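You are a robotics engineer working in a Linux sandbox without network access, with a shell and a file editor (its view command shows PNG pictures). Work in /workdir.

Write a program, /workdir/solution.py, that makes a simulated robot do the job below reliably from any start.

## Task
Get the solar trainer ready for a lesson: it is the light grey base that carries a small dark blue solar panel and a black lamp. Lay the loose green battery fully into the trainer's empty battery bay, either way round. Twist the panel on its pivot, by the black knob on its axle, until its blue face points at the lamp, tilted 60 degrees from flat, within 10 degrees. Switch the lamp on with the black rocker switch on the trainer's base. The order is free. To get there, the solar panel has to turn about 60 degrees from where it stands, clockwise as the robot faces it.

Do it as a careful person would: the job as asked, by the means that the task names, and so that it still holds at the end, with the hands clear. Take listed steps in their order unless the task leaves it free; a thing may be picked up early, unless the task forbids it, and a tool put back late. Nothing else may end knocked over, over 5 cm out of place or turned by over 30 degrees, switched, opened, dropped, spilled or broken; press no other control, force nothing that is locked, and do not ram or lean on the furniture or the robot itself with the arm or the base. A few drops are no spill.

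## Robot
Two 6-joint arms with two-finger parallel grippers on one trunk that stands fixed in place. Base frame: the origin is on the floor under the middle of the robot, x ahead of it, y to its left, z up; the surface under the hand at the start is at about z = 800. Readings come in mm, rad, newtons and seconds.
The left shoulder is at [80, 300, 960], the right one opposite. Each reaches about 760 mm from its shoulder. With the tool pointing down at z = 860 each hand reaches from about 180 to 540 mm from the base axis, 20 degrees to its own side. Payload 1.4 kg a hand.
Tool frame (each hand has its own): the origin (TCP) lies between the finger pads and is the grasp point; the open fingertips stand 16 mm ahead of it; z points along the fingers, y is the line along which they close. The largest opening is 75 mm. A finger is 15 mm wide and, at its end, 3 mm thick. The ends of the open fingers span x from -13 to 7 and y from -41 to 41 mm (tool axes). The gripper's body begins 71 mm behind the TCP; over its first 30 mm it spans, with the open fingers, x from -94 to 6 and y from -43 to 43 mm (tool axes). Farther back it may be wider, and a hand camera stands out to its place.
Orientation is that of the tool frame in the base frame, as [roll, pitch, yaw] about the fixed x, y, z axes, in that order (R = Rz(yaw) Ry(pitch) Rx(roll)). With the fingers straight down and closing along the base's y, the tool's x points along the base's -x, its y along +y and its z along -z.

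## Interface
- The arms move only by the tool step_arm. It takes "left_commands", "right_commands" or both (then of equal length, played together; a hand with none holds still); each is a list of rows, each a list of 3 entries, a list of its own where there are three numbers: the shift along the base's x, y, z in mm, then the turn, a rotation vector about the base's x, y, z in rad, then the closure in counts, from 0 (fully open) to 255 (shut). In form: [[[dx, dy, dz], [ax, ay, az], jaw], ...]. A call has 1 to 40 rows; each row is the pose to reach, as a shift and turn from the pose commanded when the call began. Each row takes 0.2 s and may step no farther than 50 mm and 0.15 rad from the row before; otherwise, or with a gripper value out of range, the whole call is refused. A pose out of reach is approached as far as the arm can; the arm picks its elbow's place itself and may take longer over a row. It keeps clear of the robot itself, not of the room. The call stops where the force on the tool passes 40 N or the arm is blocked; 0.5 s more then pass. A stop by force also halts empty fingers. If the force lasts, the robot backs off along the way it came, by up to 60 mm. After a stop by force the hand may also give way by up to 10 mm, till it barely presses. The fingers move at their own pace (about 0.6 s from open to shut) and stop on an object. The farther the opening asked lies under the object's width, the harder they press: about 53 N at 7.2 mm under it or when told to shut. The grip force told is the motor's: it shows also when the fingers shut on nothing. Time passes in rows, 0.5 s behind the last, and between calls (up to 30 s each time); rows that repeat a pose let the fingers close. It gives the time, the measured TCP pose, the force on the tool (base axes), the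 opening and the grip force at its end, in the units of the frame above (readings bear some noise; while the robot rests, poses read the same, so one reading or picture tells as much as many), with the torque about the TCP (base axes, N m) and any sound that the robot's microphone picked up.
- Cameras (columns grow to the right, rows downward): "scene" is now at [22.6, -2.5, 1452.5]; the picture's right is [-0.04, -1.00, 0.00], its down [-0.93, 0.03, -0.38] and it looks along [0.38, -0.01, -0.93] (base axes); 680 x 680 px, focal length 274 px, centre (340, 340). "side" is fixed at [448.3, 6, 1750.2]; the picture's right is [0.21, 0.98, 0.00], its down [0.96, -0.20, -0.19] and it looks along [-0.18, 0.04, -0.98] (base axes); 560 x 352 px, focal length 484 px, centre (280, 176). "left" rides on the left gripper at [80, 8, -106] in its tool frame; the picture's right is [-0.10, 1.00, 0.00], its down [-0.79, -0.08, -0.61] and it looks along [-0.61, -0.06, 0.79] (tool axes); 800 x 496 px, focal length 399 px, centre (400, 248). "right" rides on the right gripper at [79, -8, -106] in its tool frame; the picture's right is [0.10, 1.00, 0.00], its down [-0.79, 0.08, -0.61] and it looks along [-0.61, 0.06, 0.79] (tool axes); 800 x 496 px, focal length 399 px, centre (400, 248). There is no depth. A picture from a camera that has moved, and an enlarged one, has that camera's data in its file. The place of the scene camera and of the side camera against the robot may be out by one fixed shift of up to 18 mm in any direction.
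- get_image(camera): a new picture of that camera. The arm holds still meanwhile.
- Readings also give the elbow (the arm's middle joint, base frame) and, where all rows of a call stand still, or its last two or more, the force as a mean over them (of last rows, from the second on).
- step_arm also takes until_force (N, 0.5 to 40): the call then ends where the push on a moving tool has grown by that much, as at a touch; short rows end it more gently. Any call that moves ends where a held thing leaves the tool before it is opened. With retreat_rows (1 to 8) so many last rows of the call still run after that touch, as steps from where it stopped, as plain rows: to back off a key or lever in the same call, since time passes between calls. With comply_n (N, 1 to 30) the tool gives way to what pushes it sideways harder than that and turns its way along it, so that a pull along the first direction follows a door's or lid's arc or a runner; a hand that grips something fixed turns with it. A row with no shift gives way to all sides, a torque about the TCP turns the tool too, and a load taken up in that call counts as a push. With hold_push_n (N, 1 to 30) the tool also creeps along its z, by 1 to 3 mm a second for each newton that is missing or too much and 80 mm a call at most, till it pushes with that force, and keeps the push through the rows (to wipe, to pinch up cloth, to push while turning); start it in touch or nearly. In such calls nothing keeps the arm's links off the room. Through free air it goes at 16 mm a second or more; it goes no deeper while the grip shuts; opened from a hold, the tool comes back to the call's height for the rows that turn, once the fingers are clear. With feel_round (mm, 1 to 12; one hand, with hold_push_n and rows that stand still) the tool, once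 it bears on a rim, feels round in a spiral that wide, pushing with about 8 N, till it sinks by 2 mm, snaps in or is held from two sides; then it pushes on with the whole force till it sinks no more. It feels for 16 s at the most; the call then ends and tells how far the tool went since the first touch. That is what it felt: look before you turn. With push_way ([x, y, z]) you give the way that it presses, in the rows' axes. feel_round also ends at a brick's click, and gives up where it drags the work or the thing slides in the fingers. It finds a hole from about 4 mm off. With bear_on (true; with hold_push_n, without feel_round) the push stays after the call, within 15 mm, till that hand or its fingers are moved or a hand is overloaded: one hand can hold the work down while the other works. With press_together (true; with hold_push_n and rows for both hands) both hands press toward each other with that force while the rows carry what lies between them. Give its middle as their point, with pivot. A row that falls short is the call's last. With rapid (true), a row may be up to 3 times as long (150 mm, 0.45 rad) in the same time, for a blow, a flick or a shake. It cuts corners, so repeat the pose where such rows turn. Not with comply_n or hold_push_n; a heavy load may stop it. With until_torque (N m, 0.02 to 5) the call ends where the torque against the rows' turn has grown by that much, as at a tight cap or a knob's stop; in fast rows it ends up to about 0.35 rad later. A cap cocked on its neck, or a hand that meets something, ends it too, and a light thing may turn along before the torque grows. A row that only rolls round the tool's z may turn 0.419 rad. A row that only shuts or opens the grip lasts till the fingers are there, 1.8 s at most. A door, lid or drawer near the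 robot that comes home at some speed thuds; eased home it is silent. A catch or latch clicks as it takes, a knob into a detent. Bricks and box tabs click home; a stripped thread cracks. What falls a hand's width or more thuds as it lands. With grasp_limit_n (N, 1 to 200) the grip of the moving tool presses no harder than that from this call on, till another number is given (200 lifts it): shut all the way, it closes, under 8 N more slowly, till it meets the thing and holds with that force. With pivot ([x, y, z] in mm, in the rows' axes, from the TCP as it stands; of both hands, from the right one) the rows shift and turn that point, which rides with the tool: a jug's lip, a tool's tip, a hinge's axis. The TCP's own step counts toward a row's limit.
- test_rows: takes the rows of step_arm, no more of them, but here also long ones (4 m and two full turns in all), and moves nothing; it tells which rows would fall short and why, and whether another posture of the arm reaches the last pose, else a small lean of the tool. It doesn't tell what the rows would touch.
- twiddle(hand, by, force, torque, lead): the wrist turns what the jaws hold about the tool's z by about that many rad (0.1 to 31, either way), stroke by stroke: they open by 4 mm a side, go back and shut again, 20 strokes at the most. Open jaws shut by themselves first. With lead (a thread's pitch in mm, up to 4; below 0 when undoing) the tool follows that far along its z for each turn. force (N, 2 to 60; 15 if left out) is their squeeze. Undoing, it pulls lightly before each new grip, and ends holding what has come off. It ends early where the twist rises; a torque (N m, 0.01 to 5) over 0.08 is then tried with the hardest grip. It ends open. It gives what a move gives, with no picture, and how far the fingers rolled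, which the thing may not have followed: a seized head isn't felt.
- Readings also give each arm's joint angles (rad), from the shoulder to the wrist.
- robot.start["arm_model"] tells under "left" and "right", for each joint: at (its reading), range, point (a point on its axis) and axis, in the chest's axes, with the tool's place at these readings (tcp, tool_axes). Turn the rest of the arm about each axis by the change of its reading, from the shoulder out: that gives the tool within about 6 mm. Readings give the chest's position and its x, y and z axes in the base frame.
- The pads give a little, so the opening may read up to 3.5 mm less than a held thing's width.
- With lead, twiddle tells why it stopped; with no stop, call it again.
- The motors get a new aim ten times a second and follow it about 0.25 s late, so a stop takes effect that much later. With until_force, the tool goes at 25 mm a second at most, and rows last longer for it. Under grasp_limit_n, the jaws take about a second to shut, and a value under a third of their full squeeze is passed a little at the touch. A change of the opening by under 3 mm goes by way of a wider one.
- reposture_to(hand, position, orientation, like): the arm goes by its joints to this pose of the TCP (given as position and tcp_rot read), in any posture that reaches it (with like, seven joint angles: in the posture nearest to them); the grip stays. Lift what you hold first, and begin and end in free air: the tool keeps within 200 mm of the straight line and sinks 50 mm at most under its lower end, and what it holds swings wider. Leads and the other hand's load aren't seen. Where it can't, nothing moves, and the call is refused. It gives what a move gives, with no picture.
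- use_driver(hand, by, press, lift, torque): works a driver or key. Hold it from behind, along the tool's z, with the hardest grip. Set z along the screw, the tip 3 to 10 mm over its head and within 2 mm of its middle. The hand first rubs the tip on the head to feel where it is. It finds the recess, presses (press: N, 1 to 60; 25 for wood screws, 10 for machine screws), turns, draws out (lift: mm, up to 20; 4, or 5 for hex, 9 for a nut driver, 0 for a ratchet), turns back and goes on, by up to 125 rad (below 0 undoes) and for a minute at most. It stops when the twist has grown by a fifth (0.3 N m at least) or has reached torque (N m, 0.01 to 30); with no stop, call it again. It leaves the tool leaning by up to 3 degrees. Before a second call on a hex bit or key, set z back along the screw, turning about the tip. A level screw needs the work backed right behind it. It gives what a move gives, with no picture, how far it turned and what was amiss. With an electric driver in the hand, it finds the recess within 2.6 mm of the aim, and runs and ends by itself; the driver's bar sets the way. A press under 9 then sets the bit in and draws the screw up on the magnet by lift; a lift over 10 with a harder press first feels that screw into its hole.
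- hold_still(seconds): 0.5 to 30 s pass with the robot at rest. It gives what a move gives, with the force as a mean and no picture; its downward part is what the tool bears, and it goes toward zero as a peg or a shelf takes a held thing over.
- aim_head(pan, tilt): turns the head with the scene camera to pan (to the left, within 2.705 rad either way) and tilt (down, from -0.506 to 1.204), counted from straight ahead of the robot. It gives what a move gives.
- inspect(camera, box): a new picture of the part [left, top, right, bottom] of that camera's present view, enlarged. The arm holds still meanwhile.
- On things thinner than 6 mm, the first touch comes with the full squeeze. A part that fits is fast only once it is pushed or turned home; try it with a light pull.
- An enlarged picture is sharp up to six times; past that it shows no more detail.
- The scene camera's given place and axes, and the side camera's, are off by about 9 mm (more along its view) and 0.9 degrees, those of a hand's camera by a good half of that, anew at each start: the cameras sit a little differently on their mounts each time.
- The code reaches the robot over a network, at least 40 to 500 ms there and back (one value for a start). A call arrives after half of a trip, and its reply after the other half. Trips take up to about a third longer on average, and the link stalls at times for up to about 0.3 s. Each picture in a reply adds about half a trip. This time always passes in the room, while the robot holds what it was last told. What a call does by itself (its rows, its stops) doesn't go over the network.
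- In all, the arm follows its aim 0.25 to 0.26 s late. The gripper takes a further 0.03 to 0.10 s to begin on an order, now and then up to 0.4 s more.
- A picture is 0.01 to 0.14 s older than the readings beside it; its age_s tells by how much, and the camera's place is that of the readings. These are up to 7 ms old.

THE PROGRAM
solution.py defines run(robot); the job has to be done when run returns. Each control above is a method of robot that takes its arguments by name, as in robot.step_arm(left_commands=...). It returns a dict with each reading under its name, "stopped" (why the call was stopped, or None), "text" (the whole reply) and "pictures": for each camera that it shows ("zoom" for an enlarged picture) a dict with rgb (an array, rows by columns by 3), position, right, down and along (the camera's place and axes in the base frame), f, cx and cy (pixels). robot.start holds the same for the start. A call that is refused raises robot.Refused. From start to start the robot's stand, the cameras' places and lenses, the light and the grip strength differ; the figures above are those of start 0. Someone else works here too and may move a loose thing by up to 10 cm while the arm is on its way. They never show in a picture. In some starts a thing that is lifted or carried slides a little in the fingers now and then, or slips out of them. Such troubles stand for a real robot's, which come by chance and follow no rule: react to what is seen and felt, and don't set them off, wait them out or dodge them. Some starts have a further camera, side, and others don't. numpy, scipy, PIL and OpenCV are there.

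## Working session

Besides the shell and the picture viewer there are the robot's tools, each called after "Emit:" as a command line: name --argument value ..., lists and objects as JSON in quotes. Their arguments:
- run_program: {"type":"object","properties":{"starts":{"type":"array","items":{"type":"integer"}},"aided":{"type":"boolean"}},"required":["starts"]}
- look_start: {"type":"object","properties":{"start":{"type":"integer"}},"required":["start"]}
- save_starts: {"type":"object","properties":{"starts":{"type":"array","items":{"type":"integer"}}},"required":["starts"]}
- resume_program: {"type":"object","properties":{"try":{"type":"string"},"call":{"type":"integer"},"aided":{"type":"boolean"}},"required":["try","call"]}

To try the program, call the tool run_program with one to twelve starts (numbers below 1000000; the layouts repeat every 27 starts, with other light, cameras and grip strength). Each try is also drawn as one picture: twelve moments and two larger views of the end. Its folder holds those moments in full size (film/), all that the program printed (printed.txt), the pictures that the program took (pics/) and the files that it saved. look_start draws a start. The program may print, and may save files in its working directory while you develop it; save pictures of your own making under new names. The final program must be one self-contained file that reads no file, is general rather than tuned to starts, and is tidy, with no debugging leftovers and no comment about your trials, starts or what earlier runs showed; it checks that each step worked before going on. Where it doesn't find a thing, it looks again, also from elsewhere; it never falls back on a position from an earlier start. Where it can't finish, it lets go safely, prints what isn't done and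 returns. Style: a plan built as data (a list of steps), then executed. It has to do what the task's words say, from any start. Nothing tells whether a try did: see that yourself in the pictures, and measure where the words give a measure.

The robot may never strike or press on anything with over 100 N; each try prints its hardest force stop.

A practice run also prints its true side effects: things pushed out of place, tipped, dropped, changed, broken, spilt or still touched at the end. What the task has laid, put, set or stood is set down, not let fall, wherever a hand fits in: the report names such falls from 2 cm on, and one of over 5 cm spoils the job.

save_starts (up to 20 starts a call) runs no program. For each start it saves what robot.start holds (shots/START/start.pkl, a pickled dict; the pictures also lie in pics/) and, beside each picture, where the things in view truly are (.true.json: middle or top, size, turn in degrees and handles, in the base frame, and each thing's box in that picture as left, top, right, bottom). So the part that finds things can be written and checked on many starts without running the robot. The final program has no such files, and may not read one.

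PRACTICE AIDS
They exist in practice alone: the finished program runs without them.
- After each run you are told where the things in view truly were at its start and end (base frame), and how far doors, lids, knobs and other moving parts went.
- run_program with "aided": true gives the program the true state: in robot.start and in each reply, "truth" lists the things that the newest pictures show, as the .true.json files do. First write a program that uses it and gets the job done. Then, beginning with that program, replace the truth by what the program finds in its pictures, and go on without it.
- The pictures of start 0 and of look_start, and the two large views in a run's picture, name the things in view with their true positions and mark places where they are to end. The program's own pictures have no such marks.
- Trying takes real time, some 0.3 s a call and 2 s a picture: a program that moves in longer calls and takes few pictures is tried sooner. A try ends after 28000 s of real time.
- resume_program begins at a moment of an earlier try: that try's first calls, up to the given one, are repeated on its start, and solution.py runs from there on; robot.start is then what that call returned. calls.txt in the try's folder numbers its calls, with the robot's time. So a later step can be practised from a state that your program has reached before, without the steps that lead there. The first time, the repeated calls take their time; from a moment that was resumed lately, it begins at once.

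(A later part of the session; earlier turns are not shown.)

```bash
cd /workdir; cat solution.py | head -420
```

```text
"""Gets the solar trainer ready: tilts its panel, lays the green battery in its bay and switches its lamp on.

The trainer and the battery are found by fitting the outlines of their shapes to pictures. The same fit in
a hand's camera sets that arm's readings right, so all moves are planned in the trainer's own frame.
PLAN, at the end, lists the steps; each has a check by the head's camera and is tried again if that fails.
"""
import re
from collections import namedtuple
from itertools import product

import cv2
import numpy as np
from scipy.spatial import ConvexHull
from scipy.spatial.transform import Rotation

# ---------------------------------------------------------------- geometry

X_AXIS, Y_AXIS, Z_AXIS = np.eye(3)


def unit(v):
    v = np.asarray(v, float)
    return v / np.maximum(np.linalg.norm(v, axis=-1, keepdims=True), 1e-12)


def turn(rotvec):
    return Rotation.from_rotvec(rotvec).as_matrix()


def about(axis, degrees):
    return turn(np.radians(degrees) * np.asarray(axis, float))


def rotvec_of(matrix):
    return Rotation.from_matrix(matrix).as_rotvec()


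class Pose:
    """A rigid placement: calling it maps local points to the outer frame."""

    def __init__(self, p=(0, 0, 0), R=np.eye(3)):
        self.p, self.R = np.array(p, float), R

    def __call__(self, points):
        return np.asarray(points, float) @ self.R.T + self.p

    def __matmul__(self, other):
        return Pose(self(other.p), self.R @ other.R)

    def inverse(self):
        return Pose(-self.p @ self.R, self.R.T)

    def shifted(self, shift):
        return Pose(self.p + shift, self.R)

    def nudged(self, change, centre=None):
        """Shifted by change[:3] and turned by the rotation vector change[3:] about a centre."""
        centre = self.p if centre is None else centre
        spin = turn(change[3:6])
        return Pose(centre + spin @ (self.p - centre) + change[:3], spin @ self.R)


def box(centre, size):
    return np.array(list(product((-.5, .5), repeat=3))) * size + centre


def rounded_box(centre, size, bevel):
    return np.vstack([box(centre, np.array(size) - 2 * bevel * (1 - axis)) for axis in np.eye(3)])


def cone(a, b, radius_a, radius_b, sides=24):
    a, b = np.array(a, float), np.array(b, float)
    w = unit(b - a)
    u = unit(np.cross(w, Z_AXIS if abs(w[2]) < .9 else X_AXIS))
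    angle = np.arange(sides) * 2 * np.pi / sides
    ring = np.outer(np.cos(angle), u) + np.outer(np.sin(angle), np.cross(w, u))
    return np.vstack([a + radius_a * ring, b + radius_b * ring])


class Solid:
    """A convex body, with points spread along its edges.

    cue names the picture channel in which its outline shows (None: it only hides things).
    joints lists the normals of faces at which it goes on into another body.
    """

    def __init__(self, name, vertices, cue=None, joints=(), spacing=1.5):
        self.name, self.cue = name, cue
        hull = ConvexHull(vertices)
        faces = hull.equations
        self.planes = faces[np.unique(faces.round(4), axis=0, return_index=True)[1]]
        samples = []
        for f, (corners, neighbours) in enumerate(zip(hull.simplices, hull.neighbors)):
            for k, g in enumerate(neighbours):
                if g > f and faces[f, :3] @ faces[g, :3] < .99999:
                    a, b = vertices[np.delete(corners, k)]
                    count = max(1, int(np.linalg.norm(b - a) / spacing))
                    samples += [(a + (b - a) * (i + .5) / count, unit(b - a), faces[f, :3], faces[g, :3])
                                for i in range(count)]
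        samples = np.array(samples)
        self.points, self.tangents, self.normals = samples[:, 0], samples[:, 1], samples[:, 2:]
        self.at_joint = np.zeros(self.normals.shape[:2], bool)
        for normal in joints:
            self.at_joint |= self.normals @ normal > .999

    def outline(self, eye):
        """The indices of the edge points on its outline, and the outward direction at each."""
        facing = (np.einsum('ijk,ik->ij', self.normals, eye - self.points) > 0) & ~self.at_joint
        index = np.flatnonzero(facing[:, 0] != facing[:, 1])
        normals, joint = self.normals[index], self.at_joint[index]
        share = np.where(joint.any(1, keepdims=True), joint, True)
        return index, (normals * share[..., None]).sum(1)

    def entry(self, eye, points, margin):
        """How far along each ray from the eye (1 at its point) this body begins; inf for a miss."""
        slope = (points - eye) @ self.planes[:, :3].T
        t = (margin - self.planes[:, :3] @ eye - self.planes[:, 3]) / np.where(abs(slope) < 1e-9, 1e-9, slope)
        enter = np.where(slope < 0, t, -np.inf).max(1)
        leave = np.where(slope >= 0, t, np.inf).min(1)
        return np.where((enter < leave) & (leave > 0), enter, np.inf)

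    def distance(self, points):
        return (points @ self.planes[:, :3].T + self.planes[:, 3]).max(1)


# ---------------------------------------------------------------- fitting outlines to pictures

class Picture:
    """A picture with its lens, and channels that rise across the outline of each kind of part."""

    def __init__(self, data):
        self.rgb = data['rgb']
        self.f = float(data['f'])
        self.centre = np.array([data['cx'], data['cy']]) - .5
        self.size = np.array(self.rgb.shape[1::-1])
        axes = np.array([data['right'], data['down'], data['along']]).T
        self.told = Pose(data['position'], Rotation.from_matrix(axes).as_matrix())
        r, g, b = cv2.split(cv2.GaussianBlur(self.rgb.astype(np.float32), (0, 0), .8))
        dark = 16 * np.sqrt((r + g + b) / 3 + 10)
        self.cues = {'dark': dark, 'finger': dark, 'face': dark,
                     'grey': 200 * (r - b) / (r + b + 30),
                     'green': 200 * (r - g) / (r + g + 30),
                     'gold': 200 * (b - np.minimum(r, g)) / (g + b + 30)}

    def pixels(self, camera, points):
        local = (points - camera.p) @ camera.R
        return self.centre + self.f * local[..., :2] / np.maximum(local[..., 2:], 1e-3)

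    def sampled(self, image, camera, grid):
        """What the picture, or one of its channels, shows at a grid of points."""
        spots = self.pixels(camera, grid).astype(np.float32)
        return cv2.remap(image, spots, None, cv2.INTER_LINEAR).astype(np.float32)

    def on_level(self, camera, pixels, height):
        """Where the rays through these pixels meet the level z = height."""
        flat = (np.asarray(pixels, float) - self.centre) / self.f
        rays = np.concatenate([flat, np.ones_like(flat[..., :1])], -1) @ camera.R.T
        return camera.p + rays * (height - camera.p[2]) / np.minimum(rays[..., 2:], -1e-6)

    def outlines(self, camera, parts, cues):
        """For each part with one of these cues: its number, unhidden outline points and their normals."""
        found = []
        for number, (solid, pose) in enumerate(parts):
            if solid.cue not in cues:
                continue
            index, outward = solid.outline(pose.inverse()(camera.p))
            if solid.cue == 'finger':
                free = ~solid.at_joint[index].any(1)
                index, outward = index[free], outward[free]
            points = pose(solid.points[index])
            spots = self.pixels(camera, points)
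            keep = ((points - camera.p) @ camera.R[:, 2] > 20) & (spots > 5).all(1) & (spots < self.size - 6).all(1)
            for other, other_pose in parts:
                if other.name != solid.name and other.name not in RESTS_ON.get(solid.name, ()) and keep.any():
                    into = other_pose.inverse()
                    depth = other.entry(into(camera.p), into(points), 1.5)
                    keep &= depth > (1e6 if other.cue == solid.cue == 'dark' else 1)
            along = unit(self.pixels(camera, points + .1 * solid.tangents[index] @ pose.R.T) - spots)
            normals = along[:, ::-1] * [1, -1]
            side = ((self.pixels(camera, points + .1 * outward @ pose.R.T) - spots) * normals).sum(1)
            if keep.any():
                found.append((number, solid.points[index[keep]], (normals * np.sign(side)[:, None])[keep]))
        return found

    def edges(self, cue, spots, normals, reach, width):
        """The offset and contrast of the best rising edge along each normal; lines thinner than width don't count."""
        half = int(round(2 * max(width, 2)))
        steps = np.arange(-2 * int(reach) - half, 2 * int(reach) + half + 1) / 2
        profile = 0
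        for aside in (-1.2, 0, 1.2):
            grid = (spots + aside * normals[:, ::-1] * [1, -1])[:, None] + steps[None, :, None] * normals[:, None]
            profile = profile + cv2.remap(self.cues[cue], grid.astype(np.float32), None, cv2.INTER_LINEAR,
                                          borderMode=cv2.BORDER_REPLICATE) / 3
        inner = np.arange(half, len(steps) - half)
        before, here, after = (profile[:, inner + k + 1] - profile[:, inner + k - 1] for k in (-1, 0, 1))
        contrast = np.minimum(profile[:, inner + half] - profile[:, inner - half], 6 * here)
        contrast = np.where((here >= before) & (here > after), contrast, 0)
        best = np.arange(len(spots)), (contrast * np.exp(-.5 * (steps[inner] / reach) ** 2)).argmax(1)
        bend = np.minimum(before[best] - 2 * here[best] + after[best], -1e-6)
        return steps[inner][best[1]] + np.clip(.25 * (before[best] - after[best]) / bend, -.5, .5), contrast[best]

    def best_shifts(self, camera, parts, cues, reach, count):
        """The shifts in the picture, in pixels, at which the outlines match best."""
        step = max(1.5, reach / 20)
        line = np.arange(-reach, reach + step / 2, step)
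        shifts = np.stack(np.meshgrid(line, line), -1).reshape(-1, 2)
        score, slopes = np.zeros(len(shifts), np.float32), {}
        for number, points, normals in self.outlines(camera, parts, cues):
            solid, pose = parts[number]
            if solid.cue not in slopes:
                blurred = cv2.GaussianBlur(self.cues[solid.cue], (0, 0), step)
                slopes[solid.cue] = np.stack(np.gradient(blurred)[::-1], -1) * step
            spots = np.rint(self.pixels(camera, pose(points[::2]))[:, None] + shifts).astype(int).clip(0, self.size - 1)
            rise = (slopes[solid.cue][spots[..., 1], spots[..., 0]] * normals[::2, None]).sum(2)
            score += rise.clip(-10, 20).sum(0)
        grid = score.reshape(len(line), -1)
        peaks = np.flatnonzero(grid == cv2.dilate(grid, np.ones((3, 3))))
        return shifts[peaks[np.argsort(-score[peaks])[:count]]]


Fit = namedtuple('Fit', 'values share count')


def match_outlines(picture, scene, values, spread, cues, reach):
    """One row for each outline point: offset of its edge, trust, noise, agreement, and slopes by the values."""
    camera, parts = scene(values)
    seen = picture.outlines(camera, parts, cues)
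    if not seen:
        return np.zeros((0, 4 + len(values)))

    def place(v):
        eye, moved = scene(v)
        points = np.vstack([moved[number][1](local) for number, local, _ in seen])
        return picture.pixels(eye, points), picture.f / np.linalg.norm(points - eye.p, axis=1)

    spots, per_mm = place(values)
    normals = np.vstack([n for _, _, n in seen])
    owner = np.concatenate([[number] * len(local) for number, local, _ in seen])
    offset, contrast, trust = np.zeros((3, len(spots)))
    reach *= max(1, np.median(per_mm) / 3)
    for number, _, _ in seen:
        own, cue = owner == number, parts[number][0].cue
        offset[own], contrast[own] = picture.edges(cue, spots[own], normals[own], reach, per_mm[own].mean())
        trust[own] = np.clip((contrast[own] - 10) / 20, 0, 1) * (.06 if cue == 'grey' else .2)
    noise = np.maximum(.5, .25 * per_mm)
    agree = (abs(offset) < 2.5 * noise) & (contrast > 15)
    slopes = [((place(values + step)[0] - spots) * normals).sum(1) / step.sum() for step in np.diag(spread * 1e-3)]
    return np.column_stack([offset, trust, np.maximum(noise, reach / 4), agree, *slopes])


def fit_outlines(views, start, spread, cues, reaches=(12, 8, 5, 3, 2, 2)):
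    """Adjusts a scene's values until its outlines lie on the edges of the pictures.

    Each view is a picture and a function from the values to (camera, parts). The values are
    expected near zero, each within its spread. The result also tells the share and the count
    of the outline points that lie on an edge.
    """
    values, spread = np.array(start, float), np.array(spread, float)
    for reach in reaches:
        rows = np.vstack([match_outlines(picture, scene, values, spread, cues, reach) for picture, scene in views])
        if not len(rows):
            return Fit(values, 0., 0)
        (offset, trust, noise, agree), slopes = rows[:, :4].T, rows[:, 4:]
        change = np.zeros(len(values))
        for _ in range(5):
            weight = trust / (noise * (1 + ((offset - slopes @ change) / noise) ** 2 / 2)) ** 2
            change = np.linalg.solve(slopes.T @ (slopes * weight[:, None]) + np.diag(spread ** -2),
                                     slopes.T @ (weight * offset) - values / spread ** 2)
        values = values + change
    return Fit(values, float(agree.mean()), int(agree.sum()))


def best_fit(fits):
    return max(fits, key=lambda fit: fit.count * fit.share)


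# ---------------------------------------------------------------- shapes (mm)
# The trainer's frame has its origin on the bench under the middle of the base, z up,
# x along the panel's axle toward the knob, and y from the lamp toward the panel.

BASE_SIZE = np.array([160.5, 300.5, 30.])
BAY = np.array([-35., -43., 37.])        # the middle of a cell that lies fully in the empty bay
BAY_RIM = 35.4
AXLE = np.array([-15., 60., 82.])
KNOB = np.array([51., 60., 82.])
KNOB_RADIUS = 11.5
DISPLAY = np.array([45., -40., 30.2])
ROCKER = Pose([39, -110, 34], about(Y_AXIS, -7))     # while it is off, its end toward +x stands up
CELL_RADIUS, CELL_LENGTH = 7., 50.

FIXED_PARTS = [(solid, Pose()) for solid in (
    Solid('base', rounded_box([0, 0, 17.15], [*BASE_SIZE[:2], 25.7], 3.5), 'grey', spacing=4),
    Solid('bay', rounded_box([-35, -43, 32.7], [61.7, 25, 5.4], .6), 'dark'),
    Solid('full bay', rounded_box([-35, -75, 32.7], [61.7, 25, 5.4], .6), 'dark'),
    Solid('other cell', cone([-61, -76, 37], [-9, -76, 37], 7.5, 7.5, 12)),
    Solid('display', box(DISPLAY, [22.5, 64.4, .4]), 'dark', spacing=2),
    Solid('bezel', box([39, -110, 30.2], [30.6, 21, .4]), 'dark'),
    Solid('post', box([-67, 60, 59], [4, 12, 58])),
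    Solid('post', box([37, 60, 59], [4, 12, 58])),
    Solid('knob', cone([42.7, 60, 82], [59.2, 60, 82], KNOB_RADIUS, KNOB_RADIUS), 'dark'),
    Solid('pole', cone([0, -122, 30], [0, -122, 160], 6, 6, 12)),
    Solid('shade', cone([0, -135, 179.6], [0, -86.2, 150.3], 13.6, 29.7), 'dark', spacing=4))]
PANEL_FRAME = Solid('frame', box([0, 0, 0], [98, 90, 5]))
PANEL_FACE = Solid('face', box([0, 0, 3], [89.6, 81.6, .2]), 'face', spacing=2)
ROCKER_BODY = Solid('rocker', rounded_box([0, 0, 0], [25, 14.6, 7], 1.2))
RESTS_ON = {'face': ('frame',), 'bay': ('base',), 'full bay': ('base',), 'display': ('base',),
            'bezel': ('base',), 'cell': ('base', 'bay')}
TRAINER_CUES = ('dark', 'grey', 'face')

# A cell's frame has its x along the axis, from the gold end to the green end.
CELL_GREEN = Solid('cell', np.vstack([cone([-13.5, 0, 0], [23.2, 0, 0], 7, 7),
                                      cone([23.3, 0, 0], [24.2, 0, 0], 6.9, 6)]), 'green', joints=[-X_AXIS], spacing=1)
CELL_GOLD = Solid('cell', np.vstack([cone([-23, 0, 0], [-13.5, 0, 0], 7, 7),
                                     cone([-24, 0, 0], [-23.1, 0, 0], 6, 6.9)]), 'gold', joints=[X_AXIS], spacing=1)
GREEN_MIDDLE = 5.3
CELL_CUES = ('green', 'gold')


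def trainer_parts(panel):
    hinge = Pose(AXLE, about(X_AXIS, panel))
    return FIXED_PARTS + [(PANEL_FRAME, hinge), (PANEL_FACE, hinge), (ROCKER_BODY, ROCKER)]


def cell_parts(pose):
    return [(CELL_GREEN, pose), (CELL_GOLD, pose)]


def finger_solids(side):
    """One finger in tool axes, with its pad at y = 0."""
    def section(z, back, front, thick, thick_behind=2):
        return [[x, side * y, z] for x, y in ((back, 0), (front, 0), (front, thick), (back, thick_behind))]
    name, waist = f'finger {side}', section(-12.6, -28.1, 6.4, 6.6)
    return [Solid(name, np.array(section(16, -7.2, 3.8, 2) + section(14.2, -8.6, 6, 2.1) + waist),
                  'finger', joints=[-Z_AXIS], spacing=1),
            Solid(name, np.array(waist + section(-52.8, -54.8, 8.1, 21.4)),
                  'finger', joints=[Z_AXIS, -Z_AXIS], spacing=2.5),
            Solid(name, np.array(section(-42, -66, -3, 22, 22) + section(-71, -85, -6, 27, 27)), spacing=6)]


FINGERS = [(side, solid) for side in (1, -1) for solid in finger_solids(side)]
HAND_BODY = [Solid('hand', vertices, spacing=6) for vertices in (
    box([-42, 0, -71], [86, 96, 28]), box([-82, 0, -92], [26, 32, 24]),
    cone([-44, 0, -80], [-44, 0, -195], 30, 30, 12))]
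CAMERA_MOUNT = [Solid('hand', vertices, spacing=6) for vertices in (
    box([35, 0, -116], [100, 20, 10]), box([88, 0, -116], [30, 36, 30]))]
WRIST = np.array([-44., 0., -167.])
FINGERTIPS = np.array([-1., 0., 12.])
FINGER_END = np.array([[x, y, z] for x, z in ((-7.2, 16), (3.8, 16), (6, 14.2)) for y in (-2, 2)])
FINGERS_DOWN = np.diag([-1., 1., -1.])


def hand_parts(tool, width):
    return ([(solid, tool.shifted(tool.R[:, 1] * side * width / 2)) for side, solid in FINGERS]
            + [(solid, tool) for solid in HAND_BODY])


def attitude(yaw, pitch, roll):
    """Fingers down, then pitched ahead, rolled about x and yawed, in degrees."""
    return about(Z_AXIS, yaw) @ about(X_AXIS, roll) @ about(Y_AXIS, -pitch) @ FINGERS_DOWN


def tool_pose(point, R, tool_point):
    """The tool's pose in which one of its points lies at the given point."""
    return Pose(point - R @ tool_point, R)


def backed_off(pose, distance):
    return pose.shifted(-distance * pose.R[:, 2])


# ---------------------------------------------------------------- the arms

FRICTION_LAG = np.array([3.5, 7, 5, 6, 5, 4]) * 1e-3     # how far each joint trails its aim (rad)
LEVER = 200.                                             # the mm that weigh as much as one rad


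class Trouble(Exception):
    """A try at a step went wrong; the text says how."""


def change_between(start, end):
    return np.r_[end.p - start.p, rotvec_of(end.R @ start.R.T)]


def poses_between(start, end, step, step_turn):
    change = change_between(start, end)
    count = int(max(1, np.ceil(np.linalg.norm(change[:3]) / step), np.ceil(np.linalg.norm(change[3:]) / step_turn)))
    return [start.nudged(change * (i + 1) / count) for i in range(count)]


def poses_along(stops, step=15., step_turn=.12):
    return [pose for a, b in zip(stops, stops[1:]) for pose in poses_between(a, b, step, step_turn)]


def joint_turns(slopes, change):
    """The small turns of the joints that give the tool this change."""
    weights = np.repeat([1, LEVER], 3)
    slopes = slopes * weights[:, None]
    return np.linalg.solve(slopes.T @ slopes + 50 * np.eye(slopes.shape[1]), slopes.T @ (change * weights))


class Chain:
    """The kinematics of one arm in the robot's base frame."""

    def __init__(self, model, chest):
        self.joints = [i for i, axis in enumerate(model['axis']) if np.any(axis)]
        self.at, self.limits, points, axes = (np.array(model[key], float)[self.joints]
                                              for key in ('at', 'range', 'point', 'axis'))
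        self.points, self.axes = chest(points), unit(axes) @ chest.R.T
        self.tool = chest @ Pose(model['tcp'], Rotation.from_matrix(np.array(model['tool_axes']).T).as_matrix())

    def forward(self, angles):
        """The tool's pose, a point on each joint's axis, and the tool's change by each joint."""
        link, points, axes = Pose(), [], []
        for point, axis, spin in zip(self.points, self.axes, turn(self.axes * (angles - self.at)[:, None])):
            points.append(link(point))
            axes.append(link.R @ axis)
            link = link @ Pose(point - spin @ point, spin)
        tool = link @ self.tool
        return tool, np.array(points), np.hstack([np.cross(axes, tool.p - points), axes]).T
```

```bash
cd /workdir; sed -n 420,820p solution.py
```

```text
        return tool, np.array(points), np.hstack([np.cross(axes, tool.p - points), axes]).T

    def solve(self, target, angles):
        """The joint angles nearest to a tool pose, from a guess, and their slack (rad).

        The slack is how far the nearest joint is from its limit, or the elbow from being
        stretched; it is below zero where the pose is out of reach.
        """
        for _ in range(20):
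            tool, _, slopes = self.forward(angles)
            error = change_between(tool, target)
            miss = np.linalg.norm(error[:3]) / LEVER + np.linalg.norm(error[3:])
            if miss < .004:
                return angles, min(abs(angles[:, None] - self.limits).min(), (angles[2] - .5) / 2)
            turns = joint_turns(slopes, error)
            angles = np.clip(angles + turns * min(1, .4 / abs(turns).max()), *self.limits.T)
        return angles, -miss


class Arm:
    """One arm. Its poses are true poses in the trainer's frame: the readings, set right by the hand's camera."""

    def __init__(self, world, side):
        self.world, self.side = world, side
        start = world.robot.start
        self.chain = Chain(start['arm_model'][side], Pose(start['chest position'], np.array(start['chest axes']).T))
        self.offset, self.twist = np.zeros(3), np.eye(3)
        self.lag = np.zeros(6)
        self.mount = None       # the camera in tool axes
        self.held = None        # the held cell in tool axes
        self.missed_grips = []
        self.jaw = 0

    def reading(self, name):
        return self.world.readings[f'{self.side}_{name}']

    @property
    def width(self):
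        return self.reading('width')

    @property
    def holds_cell(self):
        return self.held is not None and 9 < self.width < 17

    @property
    def angles(self):
        return np.array(self.reading('joint angles'))[self.chain.joints]

    @property
    def read_pose(self):
        return Pose(self.reading('position'), Rotation.from_euler('xyz', self.reading('tcp_rot')).as_matrix())

    @property
    def tool(self):
        read = self.world.trainer.inverse() @ self.read_pose
        return Pose(read.p + self.offset, self.twist @ read.R)

    @property
    def slopes(self):
        return np.kron(np.eye(2), self.world.trainer.R.T) @ self.chain.forward(self.angles)[2]

    @property
    def shoulder(self):
        return self.world.trainer.inverse()(self.chain.points[0])

    def set_right(self, tool):
        read = self.world.trainer.inverse() @ self.read_pose
        self.offset, self.twist = tool.p - read.p, tool.R @ read.R.T

    def aim_jaws(self, width):
        self.jaw = int(np.clip(round(255 * (1 - width / 75)), 0, 255))

    def commands(self, start, poses):
        axes = self.world.trainer.R
        rows = [[*(change_between(start, pose).reshape(2, 3) @ axes.T).tolist(), self.jaw] for pose in poses]
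        return {f'{self.side}_commands': rows}

    def reaches(self, poses):
        """Whether the arm can pass through these poses without meeting the robot's own body."""
        return 'fall short' not in self.world.call('test_rows', **self.commands(self.tool, poses))['text']

    def follow(self, poses, **options):
        """Plays the poses as rows; a stop on the way is trouble."""
        aim = self.tool
        for batch in (poses[first:first + 40] for first in range(0, len(poses), 40)):
            reply = self.world.call('step_arm', **self.commands(aim, batch), **options)
            if reply['stopped']:
                self.lag = np.zeros(6)
                raise Trouble(reply['stopped'])
            aim = batch[-1]
        shortfall = joint_turns(self.slopes, change_between(self.tool, aim))
        self.lag = np.clip(self.lag + shortfall, -FRICTION_LAG, FRICTION_LAG)

    def move(self, *targets, step=12., step_turn=.07):
        self.follow(poses_along([self.tool, *targets], step, step_turn) + [targets[-1]] * 3)

    def settle(self, target, within=1., rounds=3):
        """Moves until the fingertips have got there, leading each joint by as much as it trails."""
        for _ in range(rounds):
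            error = change_between(self.tool, target)
            if np.linalg.norm(target(FINGERTIPS) - self.tool(FINGERTIPS)) < within and np.linalg.norm(error[3:]) < .025:
                break
            lead = np.clip(joint_turns(self.slopes, error) / .002, -1, 1) * FRICTION_LAG - self.lag
            self.move(target.nudged(self.slopes @ lead), step=6.)

    def grip(self, width, force=None):
        self.aim_jaws(width)
        self.follow([self.tool] * 4, **({'grasp_limit_n': force} if force else {}))

    def survey(self, poses, width, ignore=()):
        """The least room round the arm (mm) and the least slack of its joints (rad) over these poses."""
        cloud = np.vstack([pose(solid.points[::2]) for solid, pose in hand_parts(Pose(), width)]
                          + [solid.points for solid in CAMERA_MOUNT]
                          + ([self.held(solid.points[::20]) for solid in (CELL_GREEN, CELL_GOLD)] if self.held else []))
        bulk = np.r_[np.zeros(len(cloud)), [36] * 2, [48] * 2, [42] * 3]
        into_trainer, points, slack, angles = self.world.trainer.inverse(), [], np.inf, self.angles
        for pose in poses:
            as_read = self.world.trainer @ Pose(pose.p - self.offset, self.twist.T @ pose.R)
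            angles, here = self.chain.solve(as_read, angles)
            slack = min(slack, here)
            if slack < -.1:
                return -100., slack
            _, joints, slopes = self.chain.forward(angles)
            elbow, wrist_joint = into_trainer(joints[2:4]) + self.offset
            wrist, housing = pose(WRIST), into_trainer.R @ slopes[3:, 4]
            housing = -housing * np.sign(housing @ pose.R[:, 0])
            points += [pose(cloud), wrist + 20 * housing, wrist + 45 * housing, (wrist + wrist_joint) / 2,
                       wrist_joint + np.outer([0, .25, .5, .75], elbow - wrist_joint)]
        points = np.vstack(points)
        gaps = [points[:, 2]] + [solid.distance(placed.inverse()(points))
                                 for solid, placed in self.world.parts if solid.name not in ignore]
        return (np.min(gaps, 0).reshape(len(poses), -1) - bulk).min(), slack

    def drawn_in(self, pose):
        """The pose moved toward the shoulder, where the arm can swing without sweeping over the bench."""
        outward = (pose(WRIST) - self.shoulder) * [1, 1, 0]
        return pose.shifted(unit(outward) * min(0, 240 - np.linalg.norm(outward)) + max(0, 150 - pose.p[2]) * Z_AXIS)

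    def take_route(self, routes, width, enough, end_room=None, **pace):
        """Follows the first route with enough room and slack, else the one that comes nearest; gives its end."""
        options, widest = [], max(width, self.width)
        for route in routes:
            room, slack = self.survey(poses_along([self.tool, *route]), widest)
            margin = min(room - enough, 100 * (slack - .06))
            if end_room:
                margin = min(margin, (self.survey(route[-1:], widest)[0] - end_room) / 4)
            options.append((margin, room, route))
            if margin >= 0:
                break
        _, room, route = max(options, key=lambda option: option[0])
        if room < max(-20, min(enough, 3) - 3):
            raise Trouble(f'the {self.side} arm has no clear way')
        if not self.held:
            self.aim_jaws(width)
        self.move(*route, **pace)
        return route[-1]

    def travel(self, target, width=None):
        """Takes the hand to a pose by a route that keeps clear of the trainer, with the jaws at this width."""
        now, width = self.tool, self.width if width is None else width

        def ahead_of_trainer(pose):
            return pose.shifted(X_AXIS * min(0, -150 - pose.p[0]))

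        ends = [[now, target], [now, backed_off(target, 60)], [backed_off(now, 60), target],
                [now.shifted(40 * Z_AXIS), target.shifted(40 * Z_AXIS)]]
        bends = [lambda pose: pose, ahead_of_trainer]
        if not self.held and np.linalg.norm(target.p - now.p) > 150:
            bends = [self.drawn_in, ahead_of_trainer]
        routes = ([a, bend(a), bend(b), b, target] for (a, b), bend in product(ends, bends))
        enough = min(18., self.survey([now, target], max(width, self.width))[0] - 2)
        self.take_route(routes, width, enough, step=14. if self.held else 25., step_turn=.1)

    def withdraw(self):
        """Backs the hand off along its fingers, turned about their tips as far as reach and room ask."""
        now = self.tool

        def route(distance, pitch, roll):
            R = about(X_AXIS, roll) @ now.R @ about(Y_AXIS, -pitch)
            return [backed_off(tool_pose(now(FINGERTIPS), R, FINGERTIPS), distance)]

        ways = product((30, 45, 60, 80), (0, 10, 20), (0, -15, 15, -30, 30))
        routes = (route(*way) for way in sorted(ways, key=lambda way: np.abs(way) @ [.2, 1, 1]))
        enough = min(10., self.survey([now], self.width)[0] - 1.5)
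        self.settle(self.take_route(routes, self.width, enough, end_room=20., step=7.), within=6, rounds=1)


# ---------------------------------------------------------------- what the robot knows and sees

BENCH_HEIGHT = 800.
HEAD_AIMS = [(.1, 1.), (.45, .9), (-.35, .9), (.1, .7)]
RESTS = {'left': Pose([270, 360, 965], attitude(0, 15, 0)), 'right': Pose([250, -380, 950], attitude(0, 15, 0))}
Sight = namedtuple('Sight', 'picture camera hiding')


class World:
    def __init__(self, robot):
        self.robot, self.readings = robot, dict(robot.start)
        self.trainer = Pose([0, 0, BENCH_HEIGHT])     # its frame in the robot's base frame
        self.head = None                              # the scene camera in the trainer's frame
        self.panel = 0.                               # its tilt in degrees, as last seen
        self.lenses = {}
        self.sounds = []
        self.arms = {side: Arm(self, side) for side in ('left', 'right')}

    def call(self, control, **arguments):
        reply = getattr(self.robot, control)(**arguments)
        self.readings.update(reply)
        self.sounds += re.findall(r'\w+', str(reply.get('heard') or ''))
        return reply

    @property
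    def parts(self):
        return trainer_parts(self.panel)

    def picture(self, name):
        self.lenses[name] = Picture(self.call('get_image', camera=name)['pictures'][name])
        return self.lenses[name]

    def enlarged(self, name, camera, points):
        """An enlarged picture of the part of a camera's view that holds these points."""
        lens = self.lenses[name]
        spots = lens.pixels(camera, points)
        low, high = spots.min(0), spots.max(0)
        size = lens.size * np.clip(((high - low) / lens.size).max(), 1 / 6, 1)
        corner = np.clip((low + high - size) / 2, 0, lens.size - size)
        reply = self.call('inspect', camera=name, box=[int(v) for v in (*corner, *(corner + size))])
        return Picture(reply['pictures']['zoom'])

    def locate_camera(self, picture, guess, spread, search, hand=(), panel_spread=.01):
        """The camera's pose from the trainer's outlines, and their fit, whose last value is the panel's change.

        spread gives the doubt of the guess (mm, rad), search how many pixels round it are tried,
        and hand the parts that ride with the camera, in its axes.
        """
        def scene(v):
            camera = guess.nudged(v)
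            return camera, trainer_parts(self.panel + v[6]) + [(s, camera @ pose) for s, pose in hand]

        def fit_from(start):
            return fit_outlines([(picture, scene)], start, [*np.repeat(spread, 3), panel_spread], TRAINER_CUES)

        shifts = [np.r_[sign * spread[0] * axis, 0, 0, 0, 0] for axis in guess.R.T for sign in (-1, 1)]
        rolls = [np.r_[0, 0, 0, share * spread[1] * guess.R[:, 2], 0] for share in (0, -1, 1)]
        fit = fit_from(np.zeros(7))
        for start in rolls + shifts if search else ():
            if fit.share > .88 and fit.count > 110 or fit.share > .6 and spread[0] < 5:
                break
            aims = [np.r_[0, 0, 0, guess.R @ [dv, -du, 0] / picture.f, 0]
                    for du, dv in picture.best_shifts(*scene(start), TRAINER_CUES, search, 3)]
            fit = best_fit([fit] + [fit_from(start + aim) for aim in aims])
        return guess.nudged(fit.values), fit

    # ---- the scene camera

    def trainer_candidates(self, picture):
        """Poses in the base frame where a light grey patch of the base's size shows."""
        xs, ys = np.arange(100, 1000, 4.), np.arange(-700, 700, 4.)
        grid = np.stack(np.meshgrid(xs, ys, [BENCH_HEIGHT + BASE_SIZE[2]], indexing='ij'), -1)[:, :, 0]
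        top = picture.sampled(picture.rgb, picture.told, grid)
        grey = np.float32((top.min(2) > .75 * top.max(2)) & (top.mean(2) > .6 * np.median(top.mean(2))))
        offsets = np.stack(np.meshgrid(*[np.arange(-220, 221, 4.)] * 2, indexing='ij'), -1)
        yaws, scores = np.arange(-90, 90, 4), []
        for yaw in yaws:
            outside = (abs(offsets @ about(Z_AXIS, yaw)[:2, :2]) - BASE_SIZE[:2] / 2).max(2)
            inner, ring = outside < 0, (outside > 10) & (outside < 35)
            scores.append(cv2.filter2D(grey, -1, (inner / inner.sum() - ring / ring.sum()).astype(np.float32)))
        score, yaw, poses = np.max(scores, 0), yaws[np.argmax(scores, 0)], []
        for _ in range(3):
            i, j = np.unravel_index(score.argmax(), score.shape)
            poses.append(Pose([xs[i], ys[j], BENCH_HEIGHT], about(Z_AXIS, yaw[i, j])))
            score[max(0, i - 20):i + 20, max(0, j - 20):j + 20] = -1
        return poses

    def trainer_picture(self, camera):
        base, lamp = box([0, 0, 40], [200, 340, 80]), box([0, -110, 160], [90, 100, 80])
        return self.enlarged('scene', camera, np.vstack([base, lamp]))

    def find_trainer(self):
        for pan, tilt in HEAD_AIMS:
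            self.call('aim_head', pan=pan, tilt=tilt)
            whole = self.picture('scene')
            for place in self.trainer_candidates(whole):
                picture = self.trainer_picture(place.inverse() @ whole.told)
                for flip in (0, 180):
                    guess = (place @ Pose(R=about(Z_AXIS, flip))).inverse() @ whole.told
                    camera, fit = self.locate_camera(picture, guess, (40, .08), 70)
                    if fit.share > .55 and fit.count > 300:
                        yaw = Rotation.from_matrix(whole.told.R @ camera.R.T).as_euler('xyz', degrees=True)[2]
                        heading = about(Z_AXIS, yaw)
                        self.trainer = Pose([*(whole.told.p - heading @ camera.p)[:2], BENCH_HEIGHT], heading)
                        self.head = camera
                        for arm in self.arms.values():
                            arm.offset, arm.twist = np.zeros(3), np.eye(3)
                        return
        raise Trouble('the trainer is not to be seen')

    def overview(self):
        """A new enlarged picture of the trainer from the head; the trainer is sought anew if it has moved."""
        picture = self.trainer_picture(self.head)
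        camera, fit = self.locate_camera(picture, self.head, (3, .005), 0)
        if fit.share < .5 or np.linalg.norm(camera(self.head.inverse()(BAY)) - BAY) > 4:
            self.find_trainer()
            return self.trainer_picture(self.head)
        self.head = camera
        return picture

    def measure_panel(self):
        picture = self.overview()
        views = [(picture, lambda v: (self.head, trainer_parts(v[0])))]
        fit = best_fit([fit_outlines(views, [angle], [200], ('face',)) for angle in range(0, 90, 8)])
        if fit.share < .5:
            raise Trouble("the panel's face is not to be seen")
        self.panel = fit.values[0]
        return self.panel

    def display_face(self):
        """The display as seen from straight above, in grey, at two pixels to the mm."""
        self.overview()
        picture = self.enlarged('scene', self.head, box(DISPLAY, [40, 80, 2]))
        grid = DISPLAY + np.stack(np.meshgrid(np.arange(-10, 10, .5), np.arange(-30, 30, .5), [0]), -1)[:, :, 0]
        return picture.sampled(picture.cues['dark'], self.head, grid)

    # ---- the hand cameras

    def calibrate(self, arm):
        """Finds how the camera sits on the hand from the outline of the open fingers."""
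        picture = self.picture(arm.side)
        told, parts = arm.read_pose.inverse() @ picture.told, hand_parts(Pose(), arm.width)
        views, fits = [(picture, lambda v: (told.nudged(v), parts))], []
        for depth in (0, -7, 7):
            guess = told.shifted(depth * told.R[:, 2])
            for shift in picture.best_shifts(guess, parts, ('finger',), 40, 2):
                start = guess.p - told.p - told.R[:, :2] @ shift * np.linalg.norm(guess.p) / picture.f
                fits.append(fit_outlines(views, [*start, 0, 0, 0], [4] * 3 + [.005] * 3, ('finger',)))
        fit = best_fit(fits)
        if fit.share > .7:
            arm.mount = told.nudged(fit.values)

    def look(self, arm, afresh=False, needed=True, panel_spread=.01):
        """Sets the arm's pose right by its camera's view of the trainer."""
        picture, tool = self.picture(arm.side), arm.mount.inverse()
        hand = hand_parts(tool, arm.width) + (cell_parts(tool @ arm.held) if arm.held else [])
        camera, fit = self.locate_camera(picture, arm.tool @ arm.mount, (15, .06) if afresh else (4, .015),
                                         90 if afresh else 30, hand, panel_spread)
        if fit.share > .5 and fit.count > 70:
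            arm.set_right(camera @ tool)
            self.panel += fit.values[6]
        elif needed:
            raise Trouble(f'the {arm.side} camera does not make out the trainer')
        return Sight(picture, arm.tool @ arm.mount, hand_parts(arm.tool, arm.width))

    def close_look(self, arm, cell):
        """The hand camera's enlarged sight of the place where a cell is expected."""
        camera = arm.tool @ arm.mount
        picture = self.enlarged(arm.side, camera, cell(box([0, 0, 0], [80, 46, 20])))
        return Sight(picture, camera, hand_parts(arm.tool, arm.width))

    # ---- the cell

    def fit_cell(self, sight, guess, spread, search=8.):
        """The cell's pose from its outline, sought so many mm round a guess.

        spread gives the doubt of the guess in x, y, z (mm), tilt and heading (rad).
        """
        picture, camera, hiding = sight
        across = unit(np.cross(Z_AXIS, guess.R[:, 0]))

        def pose(v):
            return guess.nudged(np.r_[v[:3], across * v[3] + Z_AXIS * v[4]])

        def scene(v):
            return camera, cell_parts(pose(v)) + self.parts + hiding

        per_mm = picture.f / np.linalg.norm(guess.p - camera.p)
        shifts = picture.best_shifts(*scene(np.zeros(5)), CELL_CUES, search * per_mm, 2)
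        starts = [np.zeros(3), *(shifts @ camera.R[:, :2].T / per_mm)]
        fit = best_fit([fit_outlines([(picture, scene)], [*start, 0, 0], spread, CELL_CUES) for start in starts])
        return pose(fit.values), fit

    def green_patches(self, sight):
        """Poses of the middles of level green rods, one for each green patch of about a cell's size."""
        picture, camera = sight.picture, sight.camera
        r, g, b = cv2.split(cv2.GaussianBlur(picture.rgb, (0, 0), .7).astype(np.float32))
        count, labels = cv2.connectedComponents(((g > 1.35 * r + 6) & (g > 1.1 * b + 3)).astype(np.uint8))
        guesses = []
        for label in np.flatnonzero(np.bincount(labels.ravel(), minlength=count)[1:] >= 8) + 1:
            pixels = np.argwhere(labels == label)[:, ::-1]
            on_base = (abs(picture.on_level(camera, pixels.mean(0), BAY[2])[:2]) < BASE_SIZE[:2] / 2).all()
            level = BAY[2] if on_base else CELL_RADIUS
            points = picture.on_level(camera, pixels, level + .7 * CELL_RADIUS)
            variances, axes = np.linalg.eigh(np.cov(points[:, :2].T))
            if 18 < np.sqrt(12 * variances[1]) < 70 and 5 < np.sqrt(12 * max(variances[0], 0)) < 32:
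                heading = about(Z_AXIS, np.degrees(np.arctan2(axes[1, 1], axes[0, 1])))
                guesses.append(Pose([*points.mean(0)[:2], level], heading))
        return guesses

    def spot_cell(self, name, sight):
        """The pose of the green cell that lies nearest to the trainer in this camera's sight, or None."""
        for patch in sorted(self.green_patches(sight), key=lambda pose: np.linalg.norm(pose.p))[:5]:
            if np.linalg.norm(patch.p) > 600:
```

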